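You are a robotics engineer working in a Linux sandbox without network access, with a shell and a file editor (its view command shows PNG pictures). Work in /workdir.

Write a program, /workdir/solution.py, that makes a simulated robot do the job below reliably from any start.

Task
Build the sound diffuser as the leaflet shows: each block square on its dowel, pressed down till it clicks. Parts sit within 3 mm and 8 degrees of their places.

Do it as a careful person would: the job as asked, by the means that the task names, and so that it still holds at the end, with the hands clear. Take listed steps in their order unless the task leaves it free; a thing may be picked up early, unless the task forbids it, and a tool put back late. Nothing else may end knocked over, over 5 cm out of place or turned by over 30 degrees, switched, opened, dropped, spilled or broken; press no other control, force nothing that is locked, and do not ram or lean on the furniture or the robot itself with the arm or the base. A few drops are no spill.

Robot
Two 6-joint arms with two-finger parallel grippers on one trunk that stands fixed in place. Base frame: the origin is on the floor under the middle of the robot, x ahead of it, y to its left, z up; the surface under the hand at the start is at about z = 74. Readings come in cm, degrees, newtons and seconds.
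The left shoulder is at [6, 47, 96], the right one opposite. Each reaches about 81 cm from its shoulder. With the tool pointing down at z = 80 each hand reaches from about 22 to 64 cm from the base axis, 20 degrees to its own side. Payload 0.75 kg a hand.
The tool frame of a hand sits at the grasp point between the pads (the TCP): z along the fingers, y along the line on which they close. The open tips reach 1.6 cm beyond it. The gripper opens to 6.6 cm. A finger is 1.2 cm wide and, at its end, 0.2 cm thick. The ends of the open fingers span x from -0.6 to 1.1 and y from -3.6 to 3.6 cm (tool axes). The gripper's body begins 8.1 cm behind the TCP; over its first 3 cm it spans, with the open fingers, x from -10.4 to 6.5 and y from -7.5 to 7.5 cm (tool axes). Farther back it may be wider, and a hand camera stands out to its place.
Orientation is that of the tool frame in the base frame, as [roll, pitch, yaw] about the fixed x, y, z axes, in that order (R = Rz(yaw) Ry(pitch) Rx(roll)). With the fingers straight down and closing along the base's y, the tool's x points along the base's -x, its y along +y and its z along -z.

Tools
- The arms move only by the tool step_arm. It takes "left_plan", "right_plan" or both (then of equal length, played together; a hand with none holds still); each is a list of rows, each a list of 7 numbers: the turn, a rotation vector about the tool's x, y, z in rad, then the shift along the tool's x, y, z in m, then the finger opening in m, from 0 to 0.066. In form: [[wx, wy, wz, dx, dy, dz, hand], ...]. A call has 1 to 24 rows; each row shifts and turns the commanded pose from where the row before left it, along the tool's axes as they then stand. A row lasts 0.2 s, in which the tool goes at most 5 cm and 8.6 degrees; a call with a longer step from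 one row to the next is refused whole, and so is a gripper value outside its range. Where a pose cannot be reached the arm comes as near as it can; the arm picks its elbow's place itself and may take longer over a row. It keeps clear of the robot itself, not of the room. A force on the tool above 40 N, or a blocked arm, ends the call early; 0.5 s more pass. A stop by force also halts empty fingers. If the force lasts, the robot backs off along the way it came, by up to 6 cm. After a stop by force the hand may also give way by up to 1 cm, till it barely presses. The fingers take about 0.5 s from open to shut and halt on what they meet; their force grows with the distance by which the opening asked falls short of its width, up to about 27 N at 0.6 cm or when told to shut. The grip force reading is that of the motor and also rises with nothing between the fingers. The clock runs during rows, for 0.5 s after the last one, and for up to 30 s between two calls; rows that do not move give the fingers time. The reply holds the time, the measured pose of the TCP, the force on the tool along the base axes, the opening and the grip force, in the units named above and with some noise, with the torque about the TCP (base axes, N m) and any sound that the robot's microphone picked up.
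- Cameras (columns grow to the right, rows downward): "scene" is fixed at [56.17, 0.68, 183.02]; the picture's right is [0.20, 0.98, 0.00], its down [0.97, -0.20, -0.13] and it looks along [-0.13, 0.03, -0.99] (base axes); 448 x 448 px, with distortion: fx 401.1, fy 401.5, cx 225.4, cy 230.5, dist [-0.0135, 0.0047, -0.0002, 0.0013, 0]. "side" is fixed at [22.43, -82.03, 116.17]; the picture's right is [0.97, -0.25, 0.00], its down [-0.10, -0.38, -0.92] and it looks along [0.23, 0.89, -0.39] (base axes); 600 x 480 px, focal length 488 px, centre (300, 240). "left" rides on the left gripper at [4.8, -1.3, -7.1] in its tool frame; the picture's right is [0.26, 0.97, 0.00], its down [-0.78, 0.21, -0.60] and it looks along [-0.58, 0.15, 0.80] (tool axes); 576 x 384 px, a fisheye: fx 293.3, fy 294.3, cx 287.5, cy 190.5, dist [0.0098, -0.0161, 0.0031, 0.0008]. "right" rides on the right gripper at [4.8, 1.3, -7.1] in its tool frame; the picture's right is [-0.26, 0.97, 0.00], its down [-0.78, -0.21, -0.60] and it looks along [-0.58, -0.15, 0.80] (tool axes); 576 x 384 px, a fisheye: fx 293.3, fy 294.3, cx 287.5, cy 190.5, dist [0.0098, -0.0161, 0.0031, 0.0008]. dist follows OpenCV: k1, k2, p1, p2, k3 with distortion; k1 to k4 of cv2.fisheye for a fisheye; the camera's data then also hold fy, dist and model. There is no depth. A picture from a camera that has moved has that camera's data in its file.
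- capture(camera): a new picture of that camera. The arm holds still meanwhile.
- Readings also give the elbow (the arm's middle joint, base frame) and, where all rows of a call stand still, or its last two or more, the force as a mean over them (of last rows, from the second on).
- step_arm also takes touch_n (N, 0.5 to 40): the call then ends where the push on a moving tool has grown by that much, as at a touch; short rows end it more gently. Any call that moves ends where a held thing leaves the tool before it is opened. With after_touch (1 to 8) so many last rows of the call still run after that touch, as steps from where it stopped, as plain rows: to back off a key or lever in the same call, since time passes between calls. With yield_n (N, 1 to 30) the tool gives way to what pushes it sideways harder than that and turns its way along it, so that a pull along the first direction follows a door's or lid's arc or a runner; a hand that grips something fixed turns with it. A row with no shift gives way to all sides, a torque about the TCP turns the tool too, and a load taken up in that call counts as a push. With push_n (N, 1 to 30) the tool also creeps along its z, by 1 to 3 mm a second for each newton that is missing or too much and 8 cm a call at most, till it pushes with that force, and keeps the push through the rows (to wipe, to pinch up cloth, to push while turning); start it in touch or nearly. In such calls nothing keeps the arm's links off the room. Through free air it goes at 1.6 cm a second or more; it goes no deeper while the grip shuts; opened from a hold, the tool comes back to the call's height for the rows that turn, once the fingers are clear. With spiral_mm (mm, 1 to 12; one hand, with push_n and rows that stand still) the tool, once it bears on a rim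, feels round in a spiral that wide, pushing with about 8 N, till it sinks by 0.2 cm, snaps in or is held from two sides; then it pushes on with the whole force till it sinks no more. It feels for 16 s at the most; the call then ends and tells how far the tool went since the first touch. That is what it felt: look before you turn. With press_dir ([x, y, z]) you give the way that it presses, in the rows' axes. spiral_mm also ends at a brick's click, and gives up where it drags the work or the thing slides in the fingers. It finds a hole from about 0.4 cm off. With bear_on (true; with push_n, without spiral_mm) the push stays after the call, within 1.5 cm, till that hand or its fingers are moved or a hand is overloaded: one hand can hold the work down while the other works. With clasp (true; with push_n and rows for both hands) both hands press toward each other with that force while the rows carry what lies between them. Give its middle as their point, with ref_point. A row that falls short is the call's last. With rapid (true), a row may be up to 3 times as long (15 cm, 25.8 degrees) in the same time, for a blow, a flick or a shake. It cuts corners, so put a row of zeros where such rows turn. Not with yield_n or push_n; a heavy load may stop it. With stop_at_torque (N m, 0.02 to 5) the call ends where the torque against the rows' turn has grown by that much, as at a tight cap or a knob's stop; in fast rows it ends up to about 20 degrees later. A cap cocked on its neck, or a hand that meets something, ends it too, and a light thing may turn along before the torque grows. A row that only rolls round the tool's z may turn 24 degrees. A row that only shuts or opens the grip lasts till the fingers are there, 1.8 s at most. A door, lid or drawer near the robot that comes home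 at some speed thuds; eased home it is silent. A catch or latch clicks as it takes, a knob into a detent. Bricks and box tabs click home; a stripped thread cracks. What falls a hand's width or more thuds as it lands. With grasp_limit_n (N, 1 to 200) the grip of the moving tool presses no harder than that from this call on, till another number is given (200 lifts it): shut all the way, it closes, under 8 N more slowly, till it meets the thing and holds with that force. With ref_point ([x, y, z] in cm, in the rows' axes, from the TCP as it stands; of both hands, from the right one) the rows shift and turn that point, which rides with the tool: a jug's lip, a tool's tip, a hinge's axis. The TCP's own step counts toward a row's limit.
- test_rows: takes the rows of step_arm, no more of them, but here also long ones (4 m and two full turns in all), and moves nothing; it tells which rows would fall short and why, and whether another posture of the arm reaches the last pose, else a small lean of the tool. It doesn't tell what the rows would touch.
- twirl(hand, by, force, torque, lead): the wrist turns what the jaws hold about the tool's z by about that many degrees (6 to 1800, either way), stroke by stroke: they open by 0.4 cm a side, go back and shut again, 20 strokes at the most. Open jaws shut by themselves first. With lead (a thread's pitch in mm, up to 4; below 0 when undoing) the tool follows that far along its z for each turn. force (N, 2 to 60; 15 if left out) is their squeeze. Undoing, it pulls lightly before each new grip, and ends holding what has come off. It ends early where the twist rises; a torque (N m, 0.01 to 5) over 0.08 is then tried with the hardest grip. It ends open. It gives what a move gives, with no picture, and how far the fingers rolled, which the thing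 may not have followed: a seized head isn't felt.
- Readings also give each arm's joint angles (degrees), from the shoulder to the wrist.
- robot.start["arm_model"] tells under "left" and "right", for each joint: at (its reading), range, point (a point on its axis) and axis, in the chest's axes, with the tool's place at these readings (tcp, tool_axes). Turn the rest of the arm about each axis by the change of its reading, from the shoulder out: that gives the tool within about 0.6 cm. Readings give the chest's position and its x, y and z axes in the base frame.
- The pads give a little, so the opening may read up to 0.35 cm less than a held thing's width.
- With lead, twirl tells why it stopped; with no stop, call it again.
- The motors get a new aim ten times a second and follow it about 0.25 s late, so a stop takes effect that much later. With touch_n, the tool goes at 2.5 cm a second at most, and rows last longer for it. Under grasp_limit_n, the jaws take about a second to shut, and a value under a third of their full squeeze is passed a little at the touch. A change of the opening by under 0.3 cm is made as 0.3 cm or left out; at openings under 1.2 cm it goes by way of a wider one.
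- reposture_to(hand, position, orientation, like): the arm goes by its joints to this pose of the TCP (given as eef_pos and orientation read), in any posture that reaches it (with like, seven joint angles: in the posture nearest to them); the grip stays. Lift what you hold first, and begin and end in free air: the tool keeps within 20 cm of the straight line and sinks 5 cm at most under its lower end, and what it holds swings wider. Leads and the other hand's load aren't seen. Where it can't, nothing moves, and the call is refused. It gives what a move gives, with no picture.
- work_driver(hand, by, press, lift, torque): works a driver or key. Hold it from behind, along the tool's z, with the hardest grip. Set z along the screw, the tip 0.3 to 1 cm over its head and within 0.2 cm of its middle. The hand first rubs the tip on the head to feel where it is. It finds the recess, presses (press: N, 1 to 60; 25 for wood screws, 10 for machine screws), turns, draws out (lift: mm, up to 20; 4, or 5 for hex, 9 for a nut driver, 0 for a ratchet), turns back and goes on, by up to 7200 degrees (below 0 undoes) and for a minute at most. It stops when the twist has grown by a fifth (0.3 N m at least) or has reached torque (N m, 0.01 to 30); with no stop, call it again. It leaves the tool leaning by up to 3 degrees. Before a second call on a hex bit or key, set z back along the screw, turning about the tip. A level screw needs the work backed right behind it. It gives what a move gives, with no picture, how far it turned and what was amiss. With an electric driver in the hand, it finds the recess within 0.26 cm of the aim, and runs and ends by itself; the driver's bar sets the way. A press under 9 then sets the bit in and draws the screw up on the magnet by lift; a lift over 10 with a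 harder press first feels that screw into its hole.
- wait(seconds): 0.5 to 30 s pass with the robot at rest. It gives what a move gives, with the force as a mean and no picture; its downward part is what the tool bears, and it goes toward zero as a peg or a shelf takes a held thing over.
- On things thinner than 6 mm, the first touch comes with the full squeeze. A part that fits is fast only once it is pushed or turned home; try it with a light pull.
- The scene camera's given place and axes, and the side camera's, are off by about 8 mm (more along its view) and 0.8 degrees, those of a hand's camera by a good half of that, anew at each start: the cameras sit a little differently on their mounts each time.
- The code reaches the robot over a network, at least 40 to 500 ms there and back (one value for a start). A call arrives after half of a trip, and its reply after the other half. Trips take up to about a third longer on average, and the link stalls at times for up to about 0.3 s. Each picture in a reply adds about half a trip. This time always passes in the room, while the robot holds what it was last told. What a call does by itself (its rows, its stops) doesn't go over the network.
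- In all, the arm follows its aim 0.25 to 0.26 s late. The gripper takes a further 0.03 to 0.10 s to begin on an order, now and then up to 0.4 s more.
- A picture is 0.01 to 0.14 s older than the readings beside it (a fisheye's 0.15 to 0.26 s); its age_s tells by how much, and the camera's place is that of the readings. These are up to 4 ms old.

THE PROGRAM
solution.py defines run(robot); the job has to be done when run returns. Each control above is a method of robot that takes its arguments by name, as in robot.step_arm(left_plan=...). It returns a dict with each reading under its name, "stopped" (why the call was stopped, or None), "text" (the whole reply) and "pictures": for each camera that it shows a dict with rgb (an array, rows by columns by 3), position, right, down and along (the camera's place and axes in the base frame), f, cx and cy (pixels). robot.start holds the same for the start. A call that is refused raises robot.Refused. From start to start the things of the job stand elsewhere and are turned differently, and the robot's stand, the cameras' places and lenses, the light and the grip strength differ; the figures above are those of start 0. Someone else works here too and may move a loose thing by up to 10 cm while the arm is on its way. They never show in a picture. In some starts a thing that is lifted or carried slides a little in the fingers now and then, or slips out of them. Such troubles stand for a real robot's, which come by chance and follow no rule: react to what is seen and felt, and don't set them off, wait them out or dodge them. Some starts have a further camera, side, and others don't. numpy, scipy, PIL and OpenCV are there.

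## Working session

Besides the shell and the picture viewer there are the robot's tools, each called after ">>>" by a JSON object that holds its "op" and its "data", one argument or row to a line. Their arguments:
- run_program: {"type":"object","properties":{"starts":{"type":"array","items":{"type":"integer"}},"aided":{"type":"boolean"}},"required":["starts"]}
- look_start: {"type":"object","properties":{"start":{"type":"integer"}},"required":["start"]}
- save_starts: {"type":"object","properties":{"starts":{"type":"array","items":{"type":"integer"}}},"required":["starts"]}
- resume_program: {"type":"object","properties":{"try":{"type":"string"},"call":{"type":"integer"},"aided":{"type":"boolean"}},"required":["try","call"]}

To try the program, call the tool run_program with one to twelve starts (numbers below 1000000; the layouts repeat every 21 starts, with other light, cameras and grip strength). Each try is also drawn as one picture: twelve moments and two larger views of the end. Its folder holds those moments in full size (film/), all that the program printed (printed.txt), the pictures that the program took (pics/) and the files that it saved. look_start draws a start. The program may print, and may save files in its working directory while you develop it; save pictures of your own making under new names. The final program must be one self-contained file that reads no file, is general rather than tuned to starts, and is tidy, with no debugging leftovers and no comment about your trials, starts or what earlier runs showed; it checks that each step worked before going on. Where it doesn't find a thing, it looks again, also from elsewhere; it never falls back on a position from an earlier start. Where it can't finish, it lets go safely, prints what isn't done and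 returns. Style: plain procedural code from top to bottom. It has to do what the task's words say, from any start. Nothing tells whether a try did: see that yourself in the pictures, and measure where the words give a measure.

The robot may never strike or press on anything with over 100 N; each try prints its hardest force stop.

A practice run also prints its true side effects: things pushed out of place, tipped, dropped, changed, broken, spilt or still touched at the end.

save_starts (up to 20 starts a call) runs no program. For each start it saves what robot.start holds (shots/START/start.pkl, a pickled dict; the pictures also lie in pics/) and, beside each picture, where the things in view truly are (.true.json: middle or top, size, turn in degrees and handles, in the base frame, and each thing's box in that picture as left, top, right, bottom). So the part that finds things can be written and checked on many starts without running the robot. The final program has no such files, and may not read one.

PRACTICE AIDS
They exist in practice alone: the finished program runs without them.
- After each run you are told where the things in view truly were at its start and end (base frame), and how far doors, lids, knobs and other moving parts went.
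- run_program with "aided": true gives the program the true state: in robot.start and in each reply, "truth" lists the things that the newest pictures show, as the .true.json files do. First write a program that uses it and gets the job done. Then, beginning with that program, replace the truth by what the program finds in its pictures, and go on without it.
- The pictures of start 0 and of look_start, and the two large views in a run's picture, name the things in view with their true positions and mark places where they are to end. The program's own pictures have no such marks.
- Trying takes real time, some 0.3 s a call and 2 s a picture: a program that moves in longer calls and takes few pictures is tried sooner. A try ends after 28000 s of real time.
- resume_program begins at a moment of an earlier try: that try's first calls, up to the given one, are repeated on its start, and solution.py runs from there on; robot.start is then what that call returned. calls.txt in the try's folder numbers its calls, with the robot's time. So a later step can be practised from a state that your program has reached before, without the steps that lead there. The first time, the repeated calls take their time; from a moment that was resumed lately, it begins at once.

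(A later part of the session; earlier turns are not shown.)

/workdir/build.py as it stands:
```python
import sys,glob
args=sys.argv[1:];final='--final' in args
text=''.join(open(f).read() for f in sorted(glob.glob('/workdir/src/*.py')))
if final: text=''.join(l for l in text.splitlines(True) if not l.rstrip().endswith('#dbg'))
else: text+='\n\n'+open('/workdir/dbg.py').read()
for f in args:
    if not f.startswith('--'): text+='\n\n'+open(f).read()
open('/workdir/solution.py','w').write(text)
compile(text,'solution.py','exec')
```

```bash
cd /workdir && sed -n 960,1380p solution.py
```

```text
    rng, eye = np.random.default_rng(0), eye_of(view)
    d = patch[rng.integers(len(patch), size=count)]
    return np.c_[(eye + d * (height - eye[2]) / d[:, 2:])[:, :2], rng.uniform(-np.pi, np.pi, count)]


def tilted_block(views, bodies, kind, patch):
    """The block, leaning or on top of something, that best explains a patch of the last view, and its support."""
    block, rng = make_block(kind, None), np.random.default_rng(0)
    sums = [row_sums(view, stray_patches(view, bodies, kind, True)[1]) for view in views]
    eye, ray = eye_of(views[-1]), unit(patch.mean(0))
    turns = Rotation.random(3000, rng).as_matrix()
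    on_ray = eye + np.outer(rng.uniform(TABLE + 1, TABLE + 13, 3000) - eye[2], ray / ray[2])
    T = frames(turns, on_ray + rng.normal(size=(3000, 3)))
    value = sum(covered(view, s, T, block["half"]) for view, s in zip(views, sums))
    T = T[np.argsort(-value)[:30]]
    for k in range(10):
        d = rng.normal(size=(30, len(T), 7)) * 0.75 ** k * (np.arange(30) > 0)[:, None, None]
        turns = Rotation.from_rotvec(0.25 * d[..., :3].reshape(-1, 3)).as_matrix().reshape(30, -1, 3, 3)
        U = frames(turns @ T[:, :3, :3], T[:, :3, 3] + 0.4 * d[..., 3:6] + d[..., 6:] * ray)
        value = sum(covered(view, s, U.reshape(-1, 4, 4), block["half"]) for view, s in zip(views, sums))
        value = value.reshape(30, -1)
        T, value = U[value.argmax(0), np.arange(len(T))], value.max(0)
    tried, best = [], (0.0, 0.0, None)
    for k in np.argsort(-value):
        if len(tried) < 8 and all(np.linalg.norm(gap(U, named_like(T[k], U))[3:]) > 0.2 for U in tried):
            tried.append(T[k])
            rival = dict(block, T=T[k], level=False)
            support = polish(views[-1], bodies, [rival], spread(0.4, 5)) * (not collides(rival, bodies))
            best = max(best, (support + value[k] / abs(value.max()), support, rival), key=lambda entry: entry[0])
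    return best[1:]


def find_block(views, bodies, kind, may_lean):
    """A block of this kind in the last view that the bodies don't explain yet, or None."""
    view = views[-1]
    patches, gain = stray_patches(view, bodies, kind, may_lean)
    sums = row_sums(view, gain)
    for patch in patches[:5]:
        found = []
        for posture in ("stands", "lies"):
            block = make_block(kind, resting(kind, posture))
            T, value = best_cover([(view, sums, block["T"], block["half"])], seeds(view, patch, block["T"][2, 3]),
                                  np.array([0.6, 0.6, 0.2]))
            block["T"] = T @ block["T"]
            found.append((max(value, 0) * (1.2 if (kind, posture) == ("cream", "stands") else 1), block))
        rated = [(polish(view, bodies, [block], on_level(0.5, 6)), value, block) for value, block in found
                 if value > 0.8 * max(found[0][0], found[1][0])]
        rated = [entry for entry in rated if entry[0] > 0.5 and not collides(entry[2], bodies)]
        support, _, block = max(rated, key=lambda entry: (entry[0] + 0.5) * entry[1], default=(0.5, 0, None))
        if may_lean and support < 0.85 and len(patch) > 60:
            rival, tilted = tilted_block(views, bodies, kind, patch)
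            block = tilted if rival > support + 0.1 else block
        if block:
            return block
    return None


def find_board(view, bodies, group):
    """The board's pose, or None; the group is the board and the blocks on it, as they stood last."""
    offsets = [frame(None, EZ * (TABLE + BOARD_THICK / 2))]
    offsets += [offsets[0] @ inv(group[0]["T"]) @ body["T"] for body in group[1:]]
    strays = {body["kind"]: stray_patches(view, bodies, body["kind"]) for body in group}
    patches = [patch for kind in strays for patch in strays[kind][0]]
    if not patches:
        return None
    parts = [(view, row_sums(view, strays[body["kind"]][1]), offset, body["half"])
             for body, offset in zip(group, offsets)]
    T = best_cover(parts, seeds(view, np.concatenate(patches), TABLE + 2, 1500), np.array([1.5, 1.5, 0.15]))[0]
    rated = []
    for U in T @ QUARTERS[:4 if len(group) > 1 else 1]:
        moved = [dict(body, T=U @ offset) for body, offset in zip(group, offsets)]
        support = polish(view, bodies, moved, on_level(0.5, 6))
        as_before = len(group) > 1 and U[:3, 0] @ group[0]["T"][:3, 0] > 0.7
        if support > 0.55:
            rated.append((support + 0.12 * as_before, moved[0]["T"]))
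    return max(rated, key=lambda entry: entry[0], default=(0, None))[1]


def patch_cells(view, bodies, T, half, n):
    """The brightness in n by n cells of a square patch (None if it is hidden), and how many pixels deep it shows."""
    g = np.linspace(-half, half, 3 * n)
    P = apply(T, np.stack(np.meshgrid(g, g, [0]), -1).reshape(-1, 3))
    uv, eye = pixels(view, P), eye_of(view)
    way = eye - T[:3, 3]
    depth = 2 * half * view["pic"]["f"] * (way @ T[:3, 2]) / (way @ way)
    if depth < 3 or not in_sight(view, uv).all():
        return None, depth
    if (cast(eye, unit(P[::7] - eye), bodies)[0] < np.linalg.norm(P[::7] - eye, axis=1) - 0.3).any():
        return None, depth
    return np.log(sample(view["soft"] ** 2, uv).sum(-1)).reshape(n, 3, n, 3).mean((1, 3)), depth


def end_face(block, end):
    return block["T"] @ frame(ry((1 - end) * np.pi / 2), EZ * end * block["half"][2])


def hole_evidence(view, bodies, block):
    """Above zero if the ends look as the block's frame says: the top plain, the other end drilled.

    Round a hole the brightness changes every way; along the edge of a shadow it changes one way only."""
    evidence = 0.0
    for end in (-1, 1):
        cells, depth = patch_cells(view, bodies, end_face(block, end), 0.96, 8)
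        if cells is not None:
            slopes = [(cells[1:, 1:] - cells[:-1, :-1]).ravel(), (cells[1:, :-1] - cells[:-1, 1:]).ravel()]
            least = np.sqrt(np.linalg.eigvalsh(np.cov(slopes))[0] / 2 + 1e-9) / np.clip(0.0034 * depth, 0.02, 0.044)
            evidence -= end * np.clip(np.log(least) / 0.35, -1, 1) * np.clip((depth - 4.6) / 6, 0, 1)
    return evidence


def dowel_evidence(view, bodies, board):
    """For each quarter turn of the board's frame, above zero if the plan's bare cell then looks bare."""
    bare = next(cell for cell in product(range(4), repeat=2) if cell not in CELLS)
    evidence, plane = np.zeros(4), np.c_[np.ones(36), np.indices((6, 6)).reshape(2, -1).T]
    for k, T in enumerate(board["T"] @ QUARTERS @ frame(None, dowel_foot(bare) + 0.5 * EZ)):
        cells, depth = patch_cells(view, bodies, T, 0.9, 6)
        if cells is not None:
            uneven = (cells.ravel() - plane @ np.linalg.lstsq(plane, cells.ravel(), rcond=None)[0]).std()
            evidence[k] = np.clip(np.log(0.028 / (uneven + 1e-6)) / 0.5, -1, 1) * np.clip((depth - 3) / 8, 0, 1)
    return evidence


# ---------------------------------------------------------------- the map (a Kalman filter)

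GRID_STEP = 0.25
GRID = np.stack(np.meshgrid(np.arange(10, 92, GRID_STEP), np.arange(-76, 76, GRID_STEP), indexing="ij"), -1)


def make_world(robot):
    """A thing's state is "lost", "loose", "held" or "seated"; a lost one keeps the place where it was last."""
    arms = [take_arm(robot, hand) for hand in HANDS]
    things = [make_board(None)] + [make_block(PLAN[r][c], None) for r, c in CELLS]
    scene = {"name": "scene", "T": camera_pose(robot.start["pictures"]["scene"])}
    parts = [spread(0.9, 0.9)] + [np.diag(FLAWS ** 2)] * 2 + [np.zeros((6, 6))] * len(things)
    parts[0][:3, :3] += 6 * np.outer(scene["T"][:3, 2], scene["T"][:3, 2])
    first = 0
    for owner, part in zip([scene] + arms + things, parts):
        owner["slot"] = slice(first, first + len(part))
        first += len(part)
    for number, thing in enumerate(things):
        thing.update(number=number, state="lost", hole=0.0, cell=None, bare=np.zeros(4), sought=False, askew=False,
                     home=False, pressed=0, sure=True)
    return {"robot": robot, "arms": arms, "scene": scene, "board": things[0], "things": things, "leaflet": None,
            "busy": None, "trying": [], "failed": [], "views": [], "cov": block_diag(*parts),
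            "ground": np.zeros(GRID.shape[:2]), "trouble": None, "rng": np.random.default_rng(0)}


def known(world):
    return [thing for thing in world["things"] if thing["state"] in ("loose", "seated")]


def lost(world):
    return [thing for thing in world["things"] if thing["state"] == "lost"]


def on_board(world):
    return [world["board"]] + [thing for thing in world["things"] if thing["cell"]]


def put(world, thing, T, cov):
    """Enter a thing at a new place, about which nothing else tells."""
    thing["T"], thing["state"] = T, "seated" if thing["cell"] else "loose"
    world["cov"][thing["slot"]] = world["cov"][:, thing["slot"]] = 0
    world["cov"][thing["slot"], thing["slot"]] = cov


def stir(world, group, shift, turn):
    """Allow for these things having moved as one."""
    lever = np.zeros((len(world["cov"]), 6))
    for thing in group:
        lever[thing["slot"]] = carried(group[0], thing)
    world["cov"] += lever @ (on_level(shift, turn) if group[0]["level"] else spread(shift, turn)) @ lever.T


def put_on_board(world, block, cell, T):
    board, cov = world["board"], world["cov"]
    block.update(cell=cell, level=True, sure=True)
    put(world, block, T, 0)
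    cov[block["slot"]] = carried(board, block) @ cov[board["slot"]]
    cov[:, block["slot"]] = cov[:, board["slot"]] @ carried(board, block).T
    cov[block["slot"], block["slot"]] += on_level(0.05, 2)


def age_arm(world, arm):
    """Forget the part of the arm's error that held only near its earlier posture."""
    keep, rest = np.exp(-arm["way"] / (25 * RAD) - 0.03), slice(arm["slot"].stop - 6, arm["slot"].stop)
    world["cov"][rest] *= keep
    world["cov"][:, rest] *= keep
    world["cov"][rest, rest] += (1 - keep ** 2) * np.diag(FLAWS[30:] ** 2)
    world["cov"][arm["slot"], arm["slot"]] += np.diag(FLAWS ** 2) * 1e-4 * min(arm["way"], 1)
    arm["flaws"], arm["way"] = np.r_[arm["flaws"][:30], keep * arm["flaws"][30:]], 0.0


def arm_hulls(arm, q):
    """Groups of points whose hulls cover the arm."""
    elbow, wrist, T = links(arm, q + joint_error(arm, q, arm["flaws"]))
    return [np.r_[a + 4.5 * CORNERS, b + 4.5 * CORNERS] for a, b in ((arm["shoulder"], elbow), (elbow, wrist))] \
        + [apply(T, hand_points(WIDE_OPEN))]


def steady_grey(source, pic, cam):
    """A camera's colour cast stays the same; only the brightness of the table changes a little."""
    source.setdefault("greys", []).append(table_tone(pic, cam))
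    usual = np.median(source["greys"], 0)
    return usual + np.clip(source["greys"][-1] - usual, -0.2, 0.2) * [1, 0, 0]


def open_view(world, source, pic):
    """The view of a picture as the map expects it, and how its rig's pose depends on the filter's state."""
    if source["name"] == "scene":
        view = make_view(pic, source["T"], np.eye(4), steady_grey(source, pic, source["T"]))
        for arm in world["arms"]:
            for hull in arm_hulls(arm, arm["q"]):
                hide(view, hull, 7)
        return view, np.eye(6)
    note_pose(source, camera_pose(pic) @ inv(source["nominal_mount"]))
    age_arm(world, source)
    rig = true_pose(source)
    grey = steady_grey(source, pic, rig @ source["mount"])
    slope = [gap(rig, true_pose(source, None, source["flaws"] + d)) / 1e-5 for d in 1e-5 * np.eye(len(FLAWS))]
    return make_view(pic, rig, source["mount"], grey, source["width"]), np.array(slope).T


def scenery(world):
    return [world["leaflet"]] if world["leaflet"] else []


def match(world, source, view, slope, start):
    """Fit the known things and the rig to a view without changing the map."""
    things = known(world)
    A = np.zeros((6 + 6 * len(things), len(world["cov"])))
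    A[:6, source["slot"]] = slope
    for k, thing in enumerate(things):
        A[6 + 6 * k:12 + 6 * k, thing["slot"]] = np.eye(6)
    prior = A @ world["cov"] @ A.T + block_diag(spread(0.01, 0.03), *[spread(0.015, 0.1)] * len(things))
    view, model = dict(view), [dict(thing) for thing in things] + scenery(world)
    if not things:
        return {"view": view, "model": model, "wrong": [], "right": [], "vague": [], "sharp": []}
    if start is None and np.trace(prior[:3, :3]) + 600 * np.trace(prior[3:6, 3:6]) > 0.4 and source["name"] != "scene":
        start = rough_rig(view, model, 1.5 * prior[:6, :6])
    reaches = (4, 3, 2, 2) if source["name"] == "scene" else (12, 8, 5, 3, 2, 2)
    pull, told, edges = fit(view, model, list(range(len(things))), prior, reaches, start)
    own, other = colour_tally(view, model, index_map(view, model)).T
    stray, few = (15, 3) if source["name"] == "scene" else (50, 5)
    sought, found = edges.T
    wrong = (other > 0.25 * own + stray) & (found < 0.85 * sought + 3) | (found < 0.4 * sought - few)
    right = ~wrong & (own > 12) & (found > 0.5 * sought + 1)
    vague = ~wrong & (found < 0.75 * sought - 2)
    sharp = (sought > 30) & (found > 0.8 * sought)
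    result = {"view": view, "model": model, "A": A, "prior": prior, "pull": pull, "told": told}
    for name, verdict in (("wrong", wrong), ("right", right), ("vague", vague), ("sharp", sharp)):
        result[name] = [thing["number"] for thing, holds in zip(things, verdict) if holds]
    return result


def commit(world, result):
    """Take a match into the map."""
    gain, told = world["cov"] @ result["A"].T, result["told"]
    change = gain @ result["pull"]
    cov = world["cov"] - gain @ np.linalg.solve(np.eye(len(told)) + told @ result["prior"], told) @ gain.T
    world["cov"] = (cov + cov.T) / 2
    for arm in world["arms"]:
        arm["flaws"] = arm["flaws"] + change[arm["slot"]]
    for thing in [world["scene"]] + world["things"]:
        if thing["T"] is not None:
            thing["T"] = nudged(thing["T"], change[thing["slot"]])


def find_lost(world, view, model):
    """Enter those lost things that the view shows; tells whether there were any."""
    board, near, any_found = world["board"], view["pic"].get("model") == "fisheye", False
    if board["state"] == "lost":
        group = on_board(world)
        T = find_board(view, model, group)
        if T is not None:
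            offsets = [np.eye(4)] + [inv(board["T"]) @ block["T"] for block in group[1:]]
            board["bare"] = board["bare"] * (len(group) > 1)
            for thing, offset in zip(group, offsets):
                put(world, thing, T @ offset, on_level(0.05, 2))
            stir(world, group, 2.5, 6)
            model, any_found = model + [dict(thing) for thing in group], True
    for kind in LENGTH:
        while True:
            missing = [thing for thing in lost(world) if thing["kind"] == kind and not thing["cell"]]
            moved = any(block["T"] is not None for block in missing)
            found = find_block(world["views"] + [view], model, kind, moved and near) if missing else None
            if found is None:
                break
            block = min(missing, key=lambda t: 30 if t["T"] is None else np.linalg.norm((t["T"] - found["T"])[:3, 3]))
            T = found["T"] if block["T"] is None else named_like(found["T"], block["T"])
            as_before = block["T"] is not None and (abs(gap(block["T"], T)) < [1.5, 1.5, 1.5, 0.5, 0.5, 0.5]).all()
            block.update(hole=block["hole"] * as_before, level=found["level"], sure=block["T"] is None)
            put(world, block, T, on_level(2.5, 10) if block["level"] else spread(1.0, 8))
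            model, any_found = model + [dict(block)], True
    return any_found


def read_details(world, source, result):
    """Gather what a fitted view tells about holes, the board's bare cell and free ground."""
    view, model, board = result["view"], result["model"], world["board"]
    for thing, fitted in zip(known(world), model):
        if thing["number"] not in result["right"] or thing["cell"]:
            continue
        if thing is board:
            board["bare"] = board["bare"] + dowel_evidence(view, model, fitted) * (len(on_board(world)) == 1)
            turns = int(board["bare"].argmax())
            board["T"], board["bare"] = board["T"] @ QUARTERS[turns], np.roll(board["bare"], -turns)
        elif source["name"] != "scene":
            thing["sure"] |= thing["number"] in result["sharp"]
            thing["hole"] = min(thing["hole"] + hole_evidence(view, model, fitted), 2.5)
            if thing["hole"] < 0:
                thing["T"], thing["hole"] = thing["T"] @ frame(ry(np.pi)), -thing["hole"]
    uv = pixels(view, np.dstack([GRID, np.full(GRID.shape[:2], TABLE)])[::2, ::2])
    plain = (view["kinds"][..., 0] > 0.5) & (abs(view["light"] + 0.15) < 0.5)
    hidden = cv2.dilate(np.uint8(index_map(view, model) >= 0), np.ones((5, 5)))
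    near = np.linalg.norm(GRID[::2, ::2] - eye_of(view)[:2], axis=-1) < 1.6 * (eye_of(view)[2] - TABLE)
    seen = in_sight(view, uv) & near & (sample(hidden, uv / view["step"]) == 0)
    vote = (seen * (2 * sample(np.float32(plain), uv) - 1.1)).repeat(2, 0).repeat(2, 1)
    world["ground"] = np.clip(world["ground"] + vote, -3, 3)
    for thing in known(world):
        cv2.fillConvexPoly(world["ground"], footprint(thing, 2.5), 3)


def footprint(body, margin):
    """The grid cells round a body as seen from above."""
    P = corners(dict(body, half=body["half"] + margin))
    return cv2.convexHull(np.int32(((P[:, :2] - GRID[0, 0]) / GRID_STEP).round()[:, ::-1]))


def held_guesses(world, view, block, hold):
    """Poses at which the held block may be, the likeliest first, with the edge search's reaches and the play between
    block and pads: as before, slid down, not quite flat on the pads, or slid and turned to cover its colour."""
    rig, reaches = view["rig"], (14, 10, 7, 4, 3, 2, 2)
    yield rig @ hold, reaches[3:], 1
    for slide in (0, 0.7, 1.4, 2.1, 2.8):
        yield shifted(rig @ hold, -slide * rig[:3, :3] @ (rig[2, :3] * [1, 0, 1])), reaches, 1
    yield rig @ hold, reaches, 5
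    kinds, behind = coarse(view, view["kinds"]), kind_numbers(known(world))[index_map(view, known(world))]
    background = np.maximum(kinds[..., 0], np.take_along_axis(kinds, behind[..., None], 2)[..., 0])
    gain = own_colour(view, block["kind"]) - background
    pivot, offset = rig @ frame(None, PAD), frame(None, -PAD) @ hold
    part = (view, row_sums(view, gain), offset, block["half"])
    for turn in np.array([0, 12, -12, 24, -24, 36, -36, 48, -48]) * RAD:
        tries = world["rng"].normal(size=(300, 3)) * [1.5, 1.5, 0] + [0, 0, turn]
        yield best_cover([part], tries, np.array([0.4, 0.4, 0.02]),
                         lambda t: pivot @ frames(ry(t[:, 2]), t[:, [0, 2, 1]] * [1, 0, 1]))[0] @ offset, reaches, 4


def fit_held(world, arm, view):
    """Find how the held block sits in the fingers, and mask it; tells whether it is there."""
    block, rig = arm["held"], view["rig"]
    hold = block["hold"]
    if block["askew"]:
        hide(view, outline(dict(block, T=rig @ hold, half=block["half"] + 0.7)), 4)
        return False
    across = hold[:3, np.abs(hold[1, :3]).argmax()]
    hold = frame(rot(np.cross(across * np.sign(across[1]), EY)) @ hold[:3, :3], hold[:3, 3] * [1, 0, 1])
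    axes = block_diag(rig[:3, :3], rig[:3, :3])
    best, others = (0.5, None), [dict(thing) for thing in known(world)]
    for start, reaches, play in held_guesses(world, view, block, hold):
        prior = axes @ spread([0.25, 0.04 * play, 0.25], [0.6 * play, 3, 0.6 * play]) @ axes.T
        model = others + [dict(block, T=start)]
        sought, found = fit(view, model, [len(others)], block_diag(np.zeros((6, 6)), prior), reaches)[2][-1]
        own, other = colour_tally(view, model, index_map(view, model))[-1]
        change = np.linalg.norm(gap(rig @ hold, model[-1]["T"]).reshape(2, 3), axis=1)
        support = found / (sought + 6) - 0.3 * min(other / (own + 1), 1) - change @ [0.01, 0.15]
        if support > best[0]:
            best = (support + 0.03, inv(rig) @ model[-1]["T"])
        if support > 0.81:
            break
    if best[1] is not None:
        block["hold"] = best[1]
    hide(view, outline(dict(block, T=rig @ block["hold"])), 4)
    return best[1] is not None


def digest(world, source, pic):
    """Correct the map by a picture; things that are not where it has them are sought anew."""
    view, slope = open_view(world, source, pic)
    if world["leaflet"] is None:
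        world["leaflet"] = find_leaflet([view])
    if source.get("held"):
        source["held"]["seen"] = fit_held(world, source, view)
    for thing in known(world):
        stir(world, on_board(world) if thing is world["board"] else [thing], 0.015, 0.08)
    result = match(world, source, view, slope, None)
    group = {thing["number"] for thing in on_board(world)}
    if len(set(result["wrong"]) - group) > max(2, len(result["right"])) and source["name"] != "scene":
        world["cov"][source["slot"], source["slot"]] += 0.3 * np.diag(FLAWS ** 2)
        result = match(world, source, view, slope, None)
    gone, vague = set(result["wrong"]) - group, set(result["vague"]) - group
    if len(group & set(result["wrong"])) > len(group & set(result["right"])):
        gone |= group
    if source["name"] != "scene":
        gone |= {number for number in vague if not world["things"][number]["sure"]}
    for number in gone:
        world["things"][number].update(state="lost", sought=False)
        if world["things"][number]["sure"]:
            world["views"] = []
    for number in vague:
        stir(world, [world["things"][number]], 0.4, 8)
    if gone or vague:
        result = match(world, source, view, slope, None)
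    if find_lost(world, result["view"], result["model"]):
        result = match(world, source, view, slope, result["view"]["rig"])
    if "pull" in result:
        commit(world, result)
    read_details(world, source, result)
    world["views"] = world["views"][-2:] + [result["view"]]
    return result


def look(world, source):
    reply = world["robot"].capture(camera=source["name"])
    return digest(world, source, reply["pictures"][source["name"]])


# ---------------------------------------------------------------- planning: obstacles, ways, grips

OPEN, SQUEEZE, SHOVE_GAP = 5.6, 1.4, 2.2
CLUTTER_HEIGHT, PLATFORM = 6.5, (19.0, 83.5)
```

```bash
cd /workdir && sed -n 1380,1700p solution.py
```

```text
CLUTTER_HEIGHT, PLATFORM = 6.5, (19.0, 83.5)
LEANS = [s * a for a in (0, 12, 24, 35, 45, 55, 65, 77, 90, 115, 130, 145, 180) for s in (1, -1)][1:-1]


def heights(world, margin, without=None):
    """The top of the obstacles over each grid cell; they are grown by the margin, loose ones by more."""
    X, Y = np.moveaxis((GRID - world["leaflet"]["foot"][:2, 3]) @ world["leaflet"]["foot"][:2, :2], -1, 0)
    beside = abs(Y) - LEAFLET_HALF[1]
    clutter = np.uint8((world["ground"] <= 0) & (GRID[..., 0] > 30) & ((X < -3) | (beside > 3)))
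    clutter = cv2.morphologyEx(clutter, cv2.MORPH_OPEN, np.ones((5, 5)))
    clutter = cv2.dilate(clutter, np.ones((2 * int(margin / GRID_STEP) + 3,) * 2))
    H = np.where(GRID[..., 0] < PLATFORM[0] + margin, PLATFORM[1], TABLE + CLUTTER_HEIGHT * clutter)
    sheet = np.clip((X + margin + 0.8) / np.tan(LEAFLET_LEAN), 0, 2 * LEAFLET_HALF[2] * np.cos(LEAFLET_LEAN) + 1)
    H = np.maximum(H, TABLE + sheet * (beside < margin + 0.8))
    H[GRID[..., 0] > world["leaflet"]["foot"][0, 3] + 18 - margin] = 200
    boxes = [(t, margin + (0 if t["cell"] or t is world["board"] else 0.35)) for t in world["things"]
             if t["T"] is not None and t["state"] != "held" and not (t["state"] == "lost" and t["sought"])
             and t is not without]
    if world["board"]["T"] is not None:
        half = np.array([DOWEL_RADIUS, DOWEL_RADIUS, DOWEL_HEIGHT])
        boxes += [({"T": world["board"]["T"] @ frame(None, dowel_foot(c)), "half": half}, margin + 0.1) for c in CELLS]
    for box, grown in boxes:
        H = np.maximum(H, cv2.fillConvexPoly(np.zeros(H.shape), footprint(box, grown), corners(box)[:, 2].max()))
    return H.astype(np.float32)


def height_maps(world, without=None):
    """The obstacles' heights with a tight margin and with a roomy one."""
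    return [heights(world, 0.15, without), heights(world, 1.0, without)]


def clearances(maps, T, points):
    """For each map of heights and tool pose, how far the lowest of the tool's points is above it."""
    T, points = T.astype(np.float32), points.astype(np.float32)
    P = T[..., :3, :3] @ points.T + T[..., :3, 3:]
    i, j = (np.int32((P[..., k, :] - np.float32(GRID[0, 0, k])) / GRID_STEP + 0.5).clip(0, GRID.shape[k] - 1)
            for k in (0, 1))
    height = P[..., 2, :] - np.float32(0.6) * (points[:, 2] < -6)
    return [(height - H[i, j]).min(-1) for H in maps]


def carried_points(arm):
    points = hand_points(max(arm["opening"], arm["width"]))
    return np.r_[points, outline(dict(arm["held"], T=arm["held"]["hold"]))] if arm["held"] else points


def raised(T, height):
    return frames(T[..., :3, :3], T[..., :3, 3] + np.asarray(height)[..., None] * EZ)


def other_arm(world, arm):
    return world["arms"][1 - HANDS.index(arm["name"])]


def holder(world):
    return next((arm for arm in world["arms"] if arm["held"]), None)


def travel(world, arm, T, rest=1):
    """Take the tool to the true pose T by the shortest way that stays well above everything."""
    rng, here, goal = world["rng"], true_pose(arm), joints_for(arm, T)
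    maps, points = [heights(world, 0.1), heights(world, 2.2)], carried_points(arm)
    base, tool = mounts(arm, arm["flaws"])
    error = joint_error(arm, (arm["q"] + goal) / 2, arm["flaws"])
    other = links(other_arm(world, arm), other_arm(world, arm)["q"])
    other = np.array([other[1], other[2][:3, 3] - 8 * other[2][:3, 2]])
    share = np.linspace(0, 1, 10)[1:, None]
    # A try: how far the tool rises at the start and at the goal, and how far each joint swerves half way.
    tries = np.c_[rng.uniform(0, 14, (60, 2)), rng.normal(size=(60, 6)) * 0.06]
    tries[:, 3] -= rng.uniform(0, 0.25, 60)
    tries[0] = 0
    buried = max(-clearances(maps, here, points)[0], 0) * np.r_[1 - share[:, 0] ** 2, np.zeros(3 * len(share))]
    edge = min(here[0, 3], T[0, 3], 34) if arm["held"] else 0
    for k in range(8):
        first = joints_for(arm, raised(here, tries[:, 0]), arm["q"])
        last = joints_for(arm, raised(T, tries[:, 1]), goal)
        ways = np.stack(np.broadcast_arrays(arm["q"], first, (first + last) / 2 + tries[:, 2:], last, goal), 1)
        q = (ways[:, :-1, None] * (1 - share) + ways[:, 1:, None] * share).reshape(len(ways), -1, 6)
        drift = np.linspace(1, 0, q.shape[1])[:, None] * (joint_error(arm, arm["q"], arm["flaws"]) - error) \
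            + np.linspace(0, 1, q.shape[1])[:, None] * (joint_error(arm, goal, arm["flaws"]) - error)
        poses = base @ forward(arm, q + error + drift) @ tool
        tight, wide = clearances(maps, poses, points)
        steps = np.linalg.norm(np.diff(poses[..., :3, 3], axis=1), axis=-1) + 8 * np.abs(np.diff(q, axis=1)).max(-1)
        body = poses[..., :3, 3] - 10 * poses[..., :3, 2]
        apart = np.linalg.norm(body[..., None, :] - other, axis=-1).min(-1)
        cramped = min(0, room(arm, ways[0, ::4]).min()) - room(arm, q) - 1
        fault = sum(np.maximum(x, 0).max(1) for x in (-tight - buried, cramped, min(22, apart[0, 0] - 1) - apart))
        risk = ((np.clip(2 - wide[:, 1:], 0, 4) + np.clip(edge - poses[:, 1:, 0, 3], 0, 3)) * steps).sum(1)
        order = np.argsort(steps.sum(1) + 2 * risk + 300 * np.minimum(fault, 0.2) + 20 * fault)
        if k >= 2 and fault[order[0]] == 0:
            break
        tries = np.r_[tries[order[:4]], np.repeat(tries[order[:4]], 12, 0)
                      + rng.normal(size=(48, 8)) * np.r_[2.5, 2.5, np.full(6, 0.05 if fault[order[0]] == 0 else 0.15)]]
        tries[:, :2] = tries[:, :2].clip(0, 22)
    if fault[order[0]] > 0.25:
        raise Setback("no free way for the %s arm" % arm["name"])
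    follow(arm, paced(arm, ways[order[0]], 3.0), rest)


def pose_costs(world, arm, T, maps, lift, leeway=0.0, opening=OPEN):
    """How awkward each tool pose is; infinite if it or the way up from it is blocked or out of reach."""
    cost, tilt = np.full(T.shape[:-2], np.inf), np.arccos(np.clip(-T[..., 2, 2], -1, 1)) / RAD
    wrist = T[..., :3, 3] - arm["hand"] * T[..., :3, 2] - arm["shoulder"]
    near = (tilt < 66 + 8 * leeway) & (np.linalg.norm(wrist, axis=-1) < arm["upper"] + arm["fore"] + 2) \
        & (np.hypot(wrist[..., 0], wrist[..., 1]) > 24)
    U = T[near]
    q = joints_for(arm, np.stack([U, raised(U, np.full(len(U), lift))]), np.array([0.6, 0.6, 1.3, 0, 1, 0]))
    spare = np.where(abs(q[0] - q[1]).max(-1) < 35 * RAD, room(arm, q).min(0), -99) + 3 * leeway
    tight, roomy = clearances(maps, U[spare > 0], hand_points(opening))
    value = np.where(spare > 0, 0.6 * (tilt[near] / 45) ** 3 + 1.5 * np.clip(1 - spare / 10, 0, 1) ** 2, np.inf)
    value += 1.5 * np.clip((45 * RAD + arm["crook"] - q[0, :, 2]) / (20 * RAD), 0, 1) ** 2
    value[spare > 0] += np.where(tight > 0.3 - 0.25 * leeway, 1.5 * (roomy < 0.2), np.inf)
    for F in world["failed"]:
        value += 3 * (np.linalg.norm(U[:, :3, 3] - F[:3, 3], axis=1) < 2) * ((U * F)[:, :3, :3].sum((1, 2)) > 2.93)
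    cost[near] = value
    return cost


def grips_for(kind):
    """Tool frames in a block's frame, each in four quarter turns, and how much each grip is disliked."""
    places = sorted({max(LENGTH[kind] / 2 - depth, 0) for depth in (1.05, 2.2, 9)})
    pairs = [(a, p) for a in LEANS for p in places if abs(a) <= 90 or p == 0]
    pairs += [(a, 1.3 - LENGTH[kind] / 2) for a in LEANS if abs(a) >= 90 and LENGTH[kind] > SIDE]
    lean, place = np.array(pairs).T
    grips = pointing(place[:, None, None] * EZ, np.arange(4) * np.pi / 2, lean[:, None] * RAD) @ frame(None, -PAD)
    return grips, 0.012 * abs(place) * LENGTH[kind]


def rough_grips(block):
    """Tool frames whose fingers meet a block askew or at a corner, which will do to haul it out, and their dislike."""
    R, half, poses, dislike = block["T"][:3, :3], block["half"], [], []
    up = abs(R[2]).argmax()
    place, shallow, flip, lean, cant, skew = (a.ravel() for a in np.meshgrid(
        [-1, -0.5, 0, 0.5, 1], [0, 1], [0, np.pi], np.arange(-65, 66, 13) * RAD, np.arange(-27, 28, 9) * RAD,
        np.arange(-22, 23, 11) * RAD))
    for across in np.nonzero((np.arange(3) != up) & (half < 2.6))[0]:
        along, z = 3 - up - across, R[:, up] * np.sign(R[2, up])
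        height = np.where(shallow, half[up] - 0.5, max(half[up] - 2, 0) + 0.8 * abs(cant))
        turn = rz(skew + np.pi / 2) @ ry(cant) @ rz(-np.pi / 2)
        face = frame(np.c_[R[:, along], np.cross(z, R[:, along]), z], block["T"][:3, 3])
        poses.append(face @ frames(turn, np.c_[place * (half[along] - 0.9), 0 * place, height])
                     @ pointing(np.zeros(3), flip, lean) @ frame(None, -PAD - 0.4 * EZ))
        fits = np.hypot(cant, skew) < np.where(shallow | (half[across] > 2.1), 12, 30) * RAD
        dislike.append(np.where(fits, 25 * (cant ** 2 + skew ** 2) + place ** 2 + 3 * shallow, np.inf))
    poses, dislike = np.concatenate(poses), np.concatenate(dislike)
    return poses[np.isfinite(dislike)], dislike[np.isfinite(dislike)]


def free_spots(world, H, radius):
    room_round = cv2.distanceTransform(np.uint8((H < TABLE + 0.1) & (world["ground"] > 0)), cv2.DIST_L2, 5) * GRID_STEP
    usable = (room_round > radius + 1.2) & within(GRID, SET_DOWN)
    spots, worth = GRID[::4, ::4][usable[::4, ::4]], np.minimum(room_round[::4, ::4][usable[::4, ::4]] - radius, 5)
    chosen = []
    for k in np.argsort(-worth + 0.05 * abs(spots[:, 1]) + world["rng"].uniform(0, 1.5, len(spots))):
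        if len(chosen) < 22 and all(np.hypot(*(spots[k] - spot)) > 6.5 for spot in chosen):
            chosen.append(spots[k])
    return chosen


def neighbours(world, cell):
    """The seated blocks round a cell: the step to each (along the board's x and y) and its length."""
    return [((cell[0] - t["cell"][0], cell[1] - t["cell"][1]), LENGTH[t["kind"]]) for t in on_board(world)[1:]
            if max(abs(cell[0] - t["cell"][0]), abs(cell[1] - t["cell"][1])) == 1]


def entry_height(world, cell):
    return max([DOWEL_HEIGHT] + [length for _, length in neighbours(world, cell)]) + 1.4


def station_costs(world, arm, cell, stations, grips, maps, leeway, opening=OPEN):
    """Costs of the grips (in four quarter turns) at the cell's seat, which is the first station, and at the others."""
    T = stations[:, None, None] @ grips
    seat = pose_costs(world, arm, T[:1], maps, entry_height(world, cell) + 0.3, leeway)
    camera_up = np.clip(T[:1, ..., 2, 0], 0, 1)
    beside = np.abs((grips @ arm["mount"])[..., :2, 3]).max(-1)
    sees_no_side = (LENGTH[PLAN[cell[0]][cell[1]]] - 2.5) * np.clip((3.6 - beside) / 0.8, 0, 1)
    return np.r_[2 * seat + 1.5 * camera_up + sees_no_side, pose_costs(world, arm, T[1:], maps, 4.5, leeway, opening)]


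def make_plan(world, cell, leeway, without=None):
    """Stations for the cell's block (its seat and places on the table for gripping it anew), and the cost of
    the rest of the job from each station and from each grip of each arm."""
    kind = PLAN[cell[0]][cell[1]]
    maps, (grips, dislike) = height_maps(world, without), grips_for(kind)
    stations, upright, flat = [seat_pose(world["board"], cell)], SIDE / np.sqrt(2), np.hypot(SIDE, LENGTH[kind]) / 2
    for posture, yaws, radius in (("stands", 3, upright), ("inverted", 3, upright), ("lies", 12, flat)):
        for spot in free_spots(world, maps[0], radius):
            yaw = world["rng"].uniform(0, 1) + np.arange(yaws) * np.pi / 6
            stations += list(frames(rz(yaw), np.r_[spot, 0]) @ resting(kind, posture))
    stations = np.array(stations)
    cost = np.stack([station_costs(world, arm, cell, stations, grips, maps, leeway).min(-1)
                     for arm in world["arms"]], 1)
    value = np.r_[0, np.full(len(stations) - 1, np.inf)]
    for _ in range(4):
        onward = (cost + value[:, None, None]).min(0) + dislike
        value[1:] = 4 + (cost[1:] + onward).min((1, 2))
    return {"stations": stations, "value": value, "onward": onward, "grips": grips, "maps": maps}


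def choose_grip(world, plan, block, leeway):
    """The cheapest way to take a block: its cost, the arm and the grip."""
    maps = height_maps(world, block)
    cost = np.array([pose_costs(world, arm, block["T"] @ plan["grips"], maps, 4.5, leeway, OPEN - 0.7 * leeway)
                     for arm in world["arms"]]) + plan["onward"][..., None]
    hand, grip, turn = np.unravel_index(cost.argmin(), cost.shape)
    return cost.min(), world["arms"][hand], plan["grips"][grip, turn]


def choose_rough_grip(world, block):
    """The cheapest way to haul a block out: its cost, the arm, the grip and the opening to approach with."""
    maps, (poses, dislike) = height_maps(world, block), rough_grips(block)
    spans, best = 2 * abs(poses[:, :3, 1] @ block["T"][:3, :3]) @ block["half"], (np.inf, None, None, None)
    for arm in world["arms"]:
        for opening in (WIDE_OPEN, OPEN - 0.7):
            cost = pose_costs(world, arm, poses, maps, 4.5, 0.7, opening) + dislike
            cost += 0 if opening == WIDE_OPEN else np.where(spans < opening - 0.8, 2, np.inf)
            best = min(best, (cost.min(), arm, inv(block["T"]) @ poses[cost.argmin()], opening), key=lambda e: e[0])
    return best


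def choose_station(world, arm, cell, may_seat):
    """Where the held block goes next (at worst, back to where it was): its pose, and whether that is its seat."""
    block = arm["held"]
    for leeway in (0.0, 1.0):
        plan = make_plan(world, cell, leeway)
        grips, opening = (QUARTERS @ inv(block["hold"]))[None], WIDE_OPEN if block["askew"] else OPEN
        cost = station_costs(world, arm, cell, plan["stations"], grips, plan["maps"], leeway + 0.6, opening)[:, 0]
        cost += np.minimum(plan["value"], 50)[:, None]
        if block["askew"]:
            cost[(plan["stations"][:, None] @ QUARTERS)[..., 2, :3] @ block["T"][2, :3] < 0.7] = np.inf
        if not may_seat:
            cost[0] = np.inf
        station, turn = np.unravel_index(cost.argmin(), cost.shape)
        if cost.min() < 50 or leeway and np.isfinite(cost.min()):
            return plan["stations"][station] @ QUARTERS[turn], station == 0
    if block["level"]:
        return block["T"], False
    raise Setback("no place for the held block")


def fingertip_poses(point):
    """Tool frames that put the ends of the shut fingers at a point."""
    heading, tilt, roll = np.meshgrid(np.arange(24) * np.pi / 12, np.arange(0, 56, 9) * RAD, [0, np.pi])
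    T = pointing(point, heading.ravel(), tilt.ravel(), roll.ravel())
    front, back = FINGER[0][:2, 0]
    T[:, :3, 3] -= T[:, :3, :3] @ [(front + back) / 2, 0, TIP[2]] - np.outer(abs(T[:, 2, 0]) * (front - back) / 2, EZ)
    return T


def choose_pose(world, block, poses, lift, opening):
    """The arm and the one of these tool poses with which it best gets at a block on the board."""
    maps = height_maps(world, block)
    cost = np.array([pose_costs(world, arm, poses, maps, lift, 0.5, opening) + 0.2 * (arm is not world["busy"])
                     for arm in world["arms"]])
    if not np.isfinite(cost.min()):
        raise Setback("no way to get at the %s block on the board" % block["kind"])
    hand, k = np.unravel_index(cost.argmin(), cost.shape)
    return world["arms"][hand], poses[k]


def choose_shove(world, block):
    """The best way to push a block toward open ground with the shut fingers: cost, arm, first pose and stroke."""
    others, middle = [t for t in known(world) + scenery(world) if t is not block], block["T"][:3, 3]
    maps, rest = height_maps(world), height_maps(world, block)
    from_board, best = unit((middle - world["board"]["T"][:3, 3]) * [1, 1, 0]), (np.inf, None, None, None)
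    for way, far in product(rz(np.arange(24) * np.pi / 12)[..., 0], (5.0, 3.0)):
        half_way, there = (shifted(block["T"], way * far * share) for share in (0.5, 1))
        tight, roomy = clearances(rest, there, outline(dict(block, T=np.eye(4))))
        outward = not min(SET_DOWN[0], middle[0] - 0.1) < there[0, 3] < max(SET_DOWN[1], middle[0] + 0.1)
        if collides(dict(block, T=half_way), others) or tight < -0.7 or outward:
            continue
        back, stroke = ((middle - corners(block)) @ way).max() + SHOVE_GAP, (far + SHOVE_GAP) * way
        T = np.concatenate([fingertip_poses(middle - back * way + height * EZ) for height in (-0.3, 1.1)])
        dislike = 2 * (roomy < -0.7) + 2 * abs(T[:, :3, 1] @ way) + 0.5 * T[:, 2, 3] - far * (0.4 + way @ from_board)
        for arm in world["arms"]:
            cost = pose_costs(world, arm, T, maps, 3.0, 1.0, 0.0) + dislike
            for share in (0.3, 0.6, 1):
                later = frames(T[:, :3, :3], T[:, :3, 3] + share * stroke)
                cost += pose_costs(world, arm, later, rest, 3.0, 1.0, 0.0) / 3
            best = min(best, (cost.min(), arm, T[cost.argmin()], stroke), key=lambda entry: entry[0])
    return best


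def choose_viewpoint(world, points, normals):
    """The arm and tool pose from which the camera sees most of these points, each from the side of its normal."""
    rng, best = world["rng"], (0.0, None, None)
    maps, bodies = [heights(world, 2.2)], known(world) + scenery(world)
    for arm in [holder(world)] if holder(world) else world["arms"]:
        aim = rng.integers(len(points), size=1500)
        p = points[aim] + rng.normal(size=(1500, 3)) * [9, 9, 0] + 7 * normals[aim] * [1, 1, 0]
        p[:, 2] = rng.uniform(TABLE + 8, TABLE + 22, 1500)
        outward = np.arctan2(*(p - arm["shoulder"]).T[1::-1])
        heading, tilt = outward + rng.normal(size=1500) * 0.8, rng.uniform(0, 0.9, 1500)
        T = pointing(p, heading, tilt, rng.uniform(-np.pi, np.pi, 1500))
        T = T[(room(arm, joints_for(arm, T, arm["q"])) > 6) & (clearances(maps, T, carried_points(arm))[0] > 2.5)
              & (p[:, 0] > 24)]
        cams = T @ arm["mount"]
        way = cams[:, None, :3, 3] - points
        pic = world["robot"].start["pictures"][arm["name"]]
        mask = cv2.dilate(finger_mask(pic, arm["mount"], max(arm["width"], OPEN)), np.ones((51, 51)))
        worth = in_sight({"mask": mask}, project(pic, -way @ cams[:, :3, :3]), 35) \
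            * np.clip(30 * (way * normals).sum(-1) / (way ** 2).sum(-1) - 0.25, 0, 1)
        for k in np.argsort(-worth.sum(1))[:25]:
            eye = cams[k, :3, 3]
            free = cast(eye, unit(points - eye), bodies)[0] > np.linalg.norm(way[k], axis=1) - 0.3
            score = (worth[k] * free).sum() * (1 if arm is world["busy"] else 0.8)
            if score > best[0]:
                best = (score, arm, T[k])
    return best[1:]


# ---------------------------------------------------------------- looking round

# Places of the left hand (x, y, heading), mirrored for the right one: for waiting, and for the first look round.
PARKING = ((26, 50, 0), (19, 27, -57), (16, 68, 64))
TOUR = ((38, 38, -60), (44, 20, -70), (36, 6, -10), (35, 20, 35))


def park_pose(world, arm):
    """A place beside the work at which the arm hides least of the table from the scene camera."""
    side, pic = np.sign(arm["shoulder"][1]), world["robot"].start["pictures"]["scene"]
```

```bash
cd /workdir && cp -r src src_v8 && python3 build.py && wc -l solution.py && df -h . | tail -1
```

```text
2336 solution.py
/dev/vda        252G   11G   71G  14% /
```

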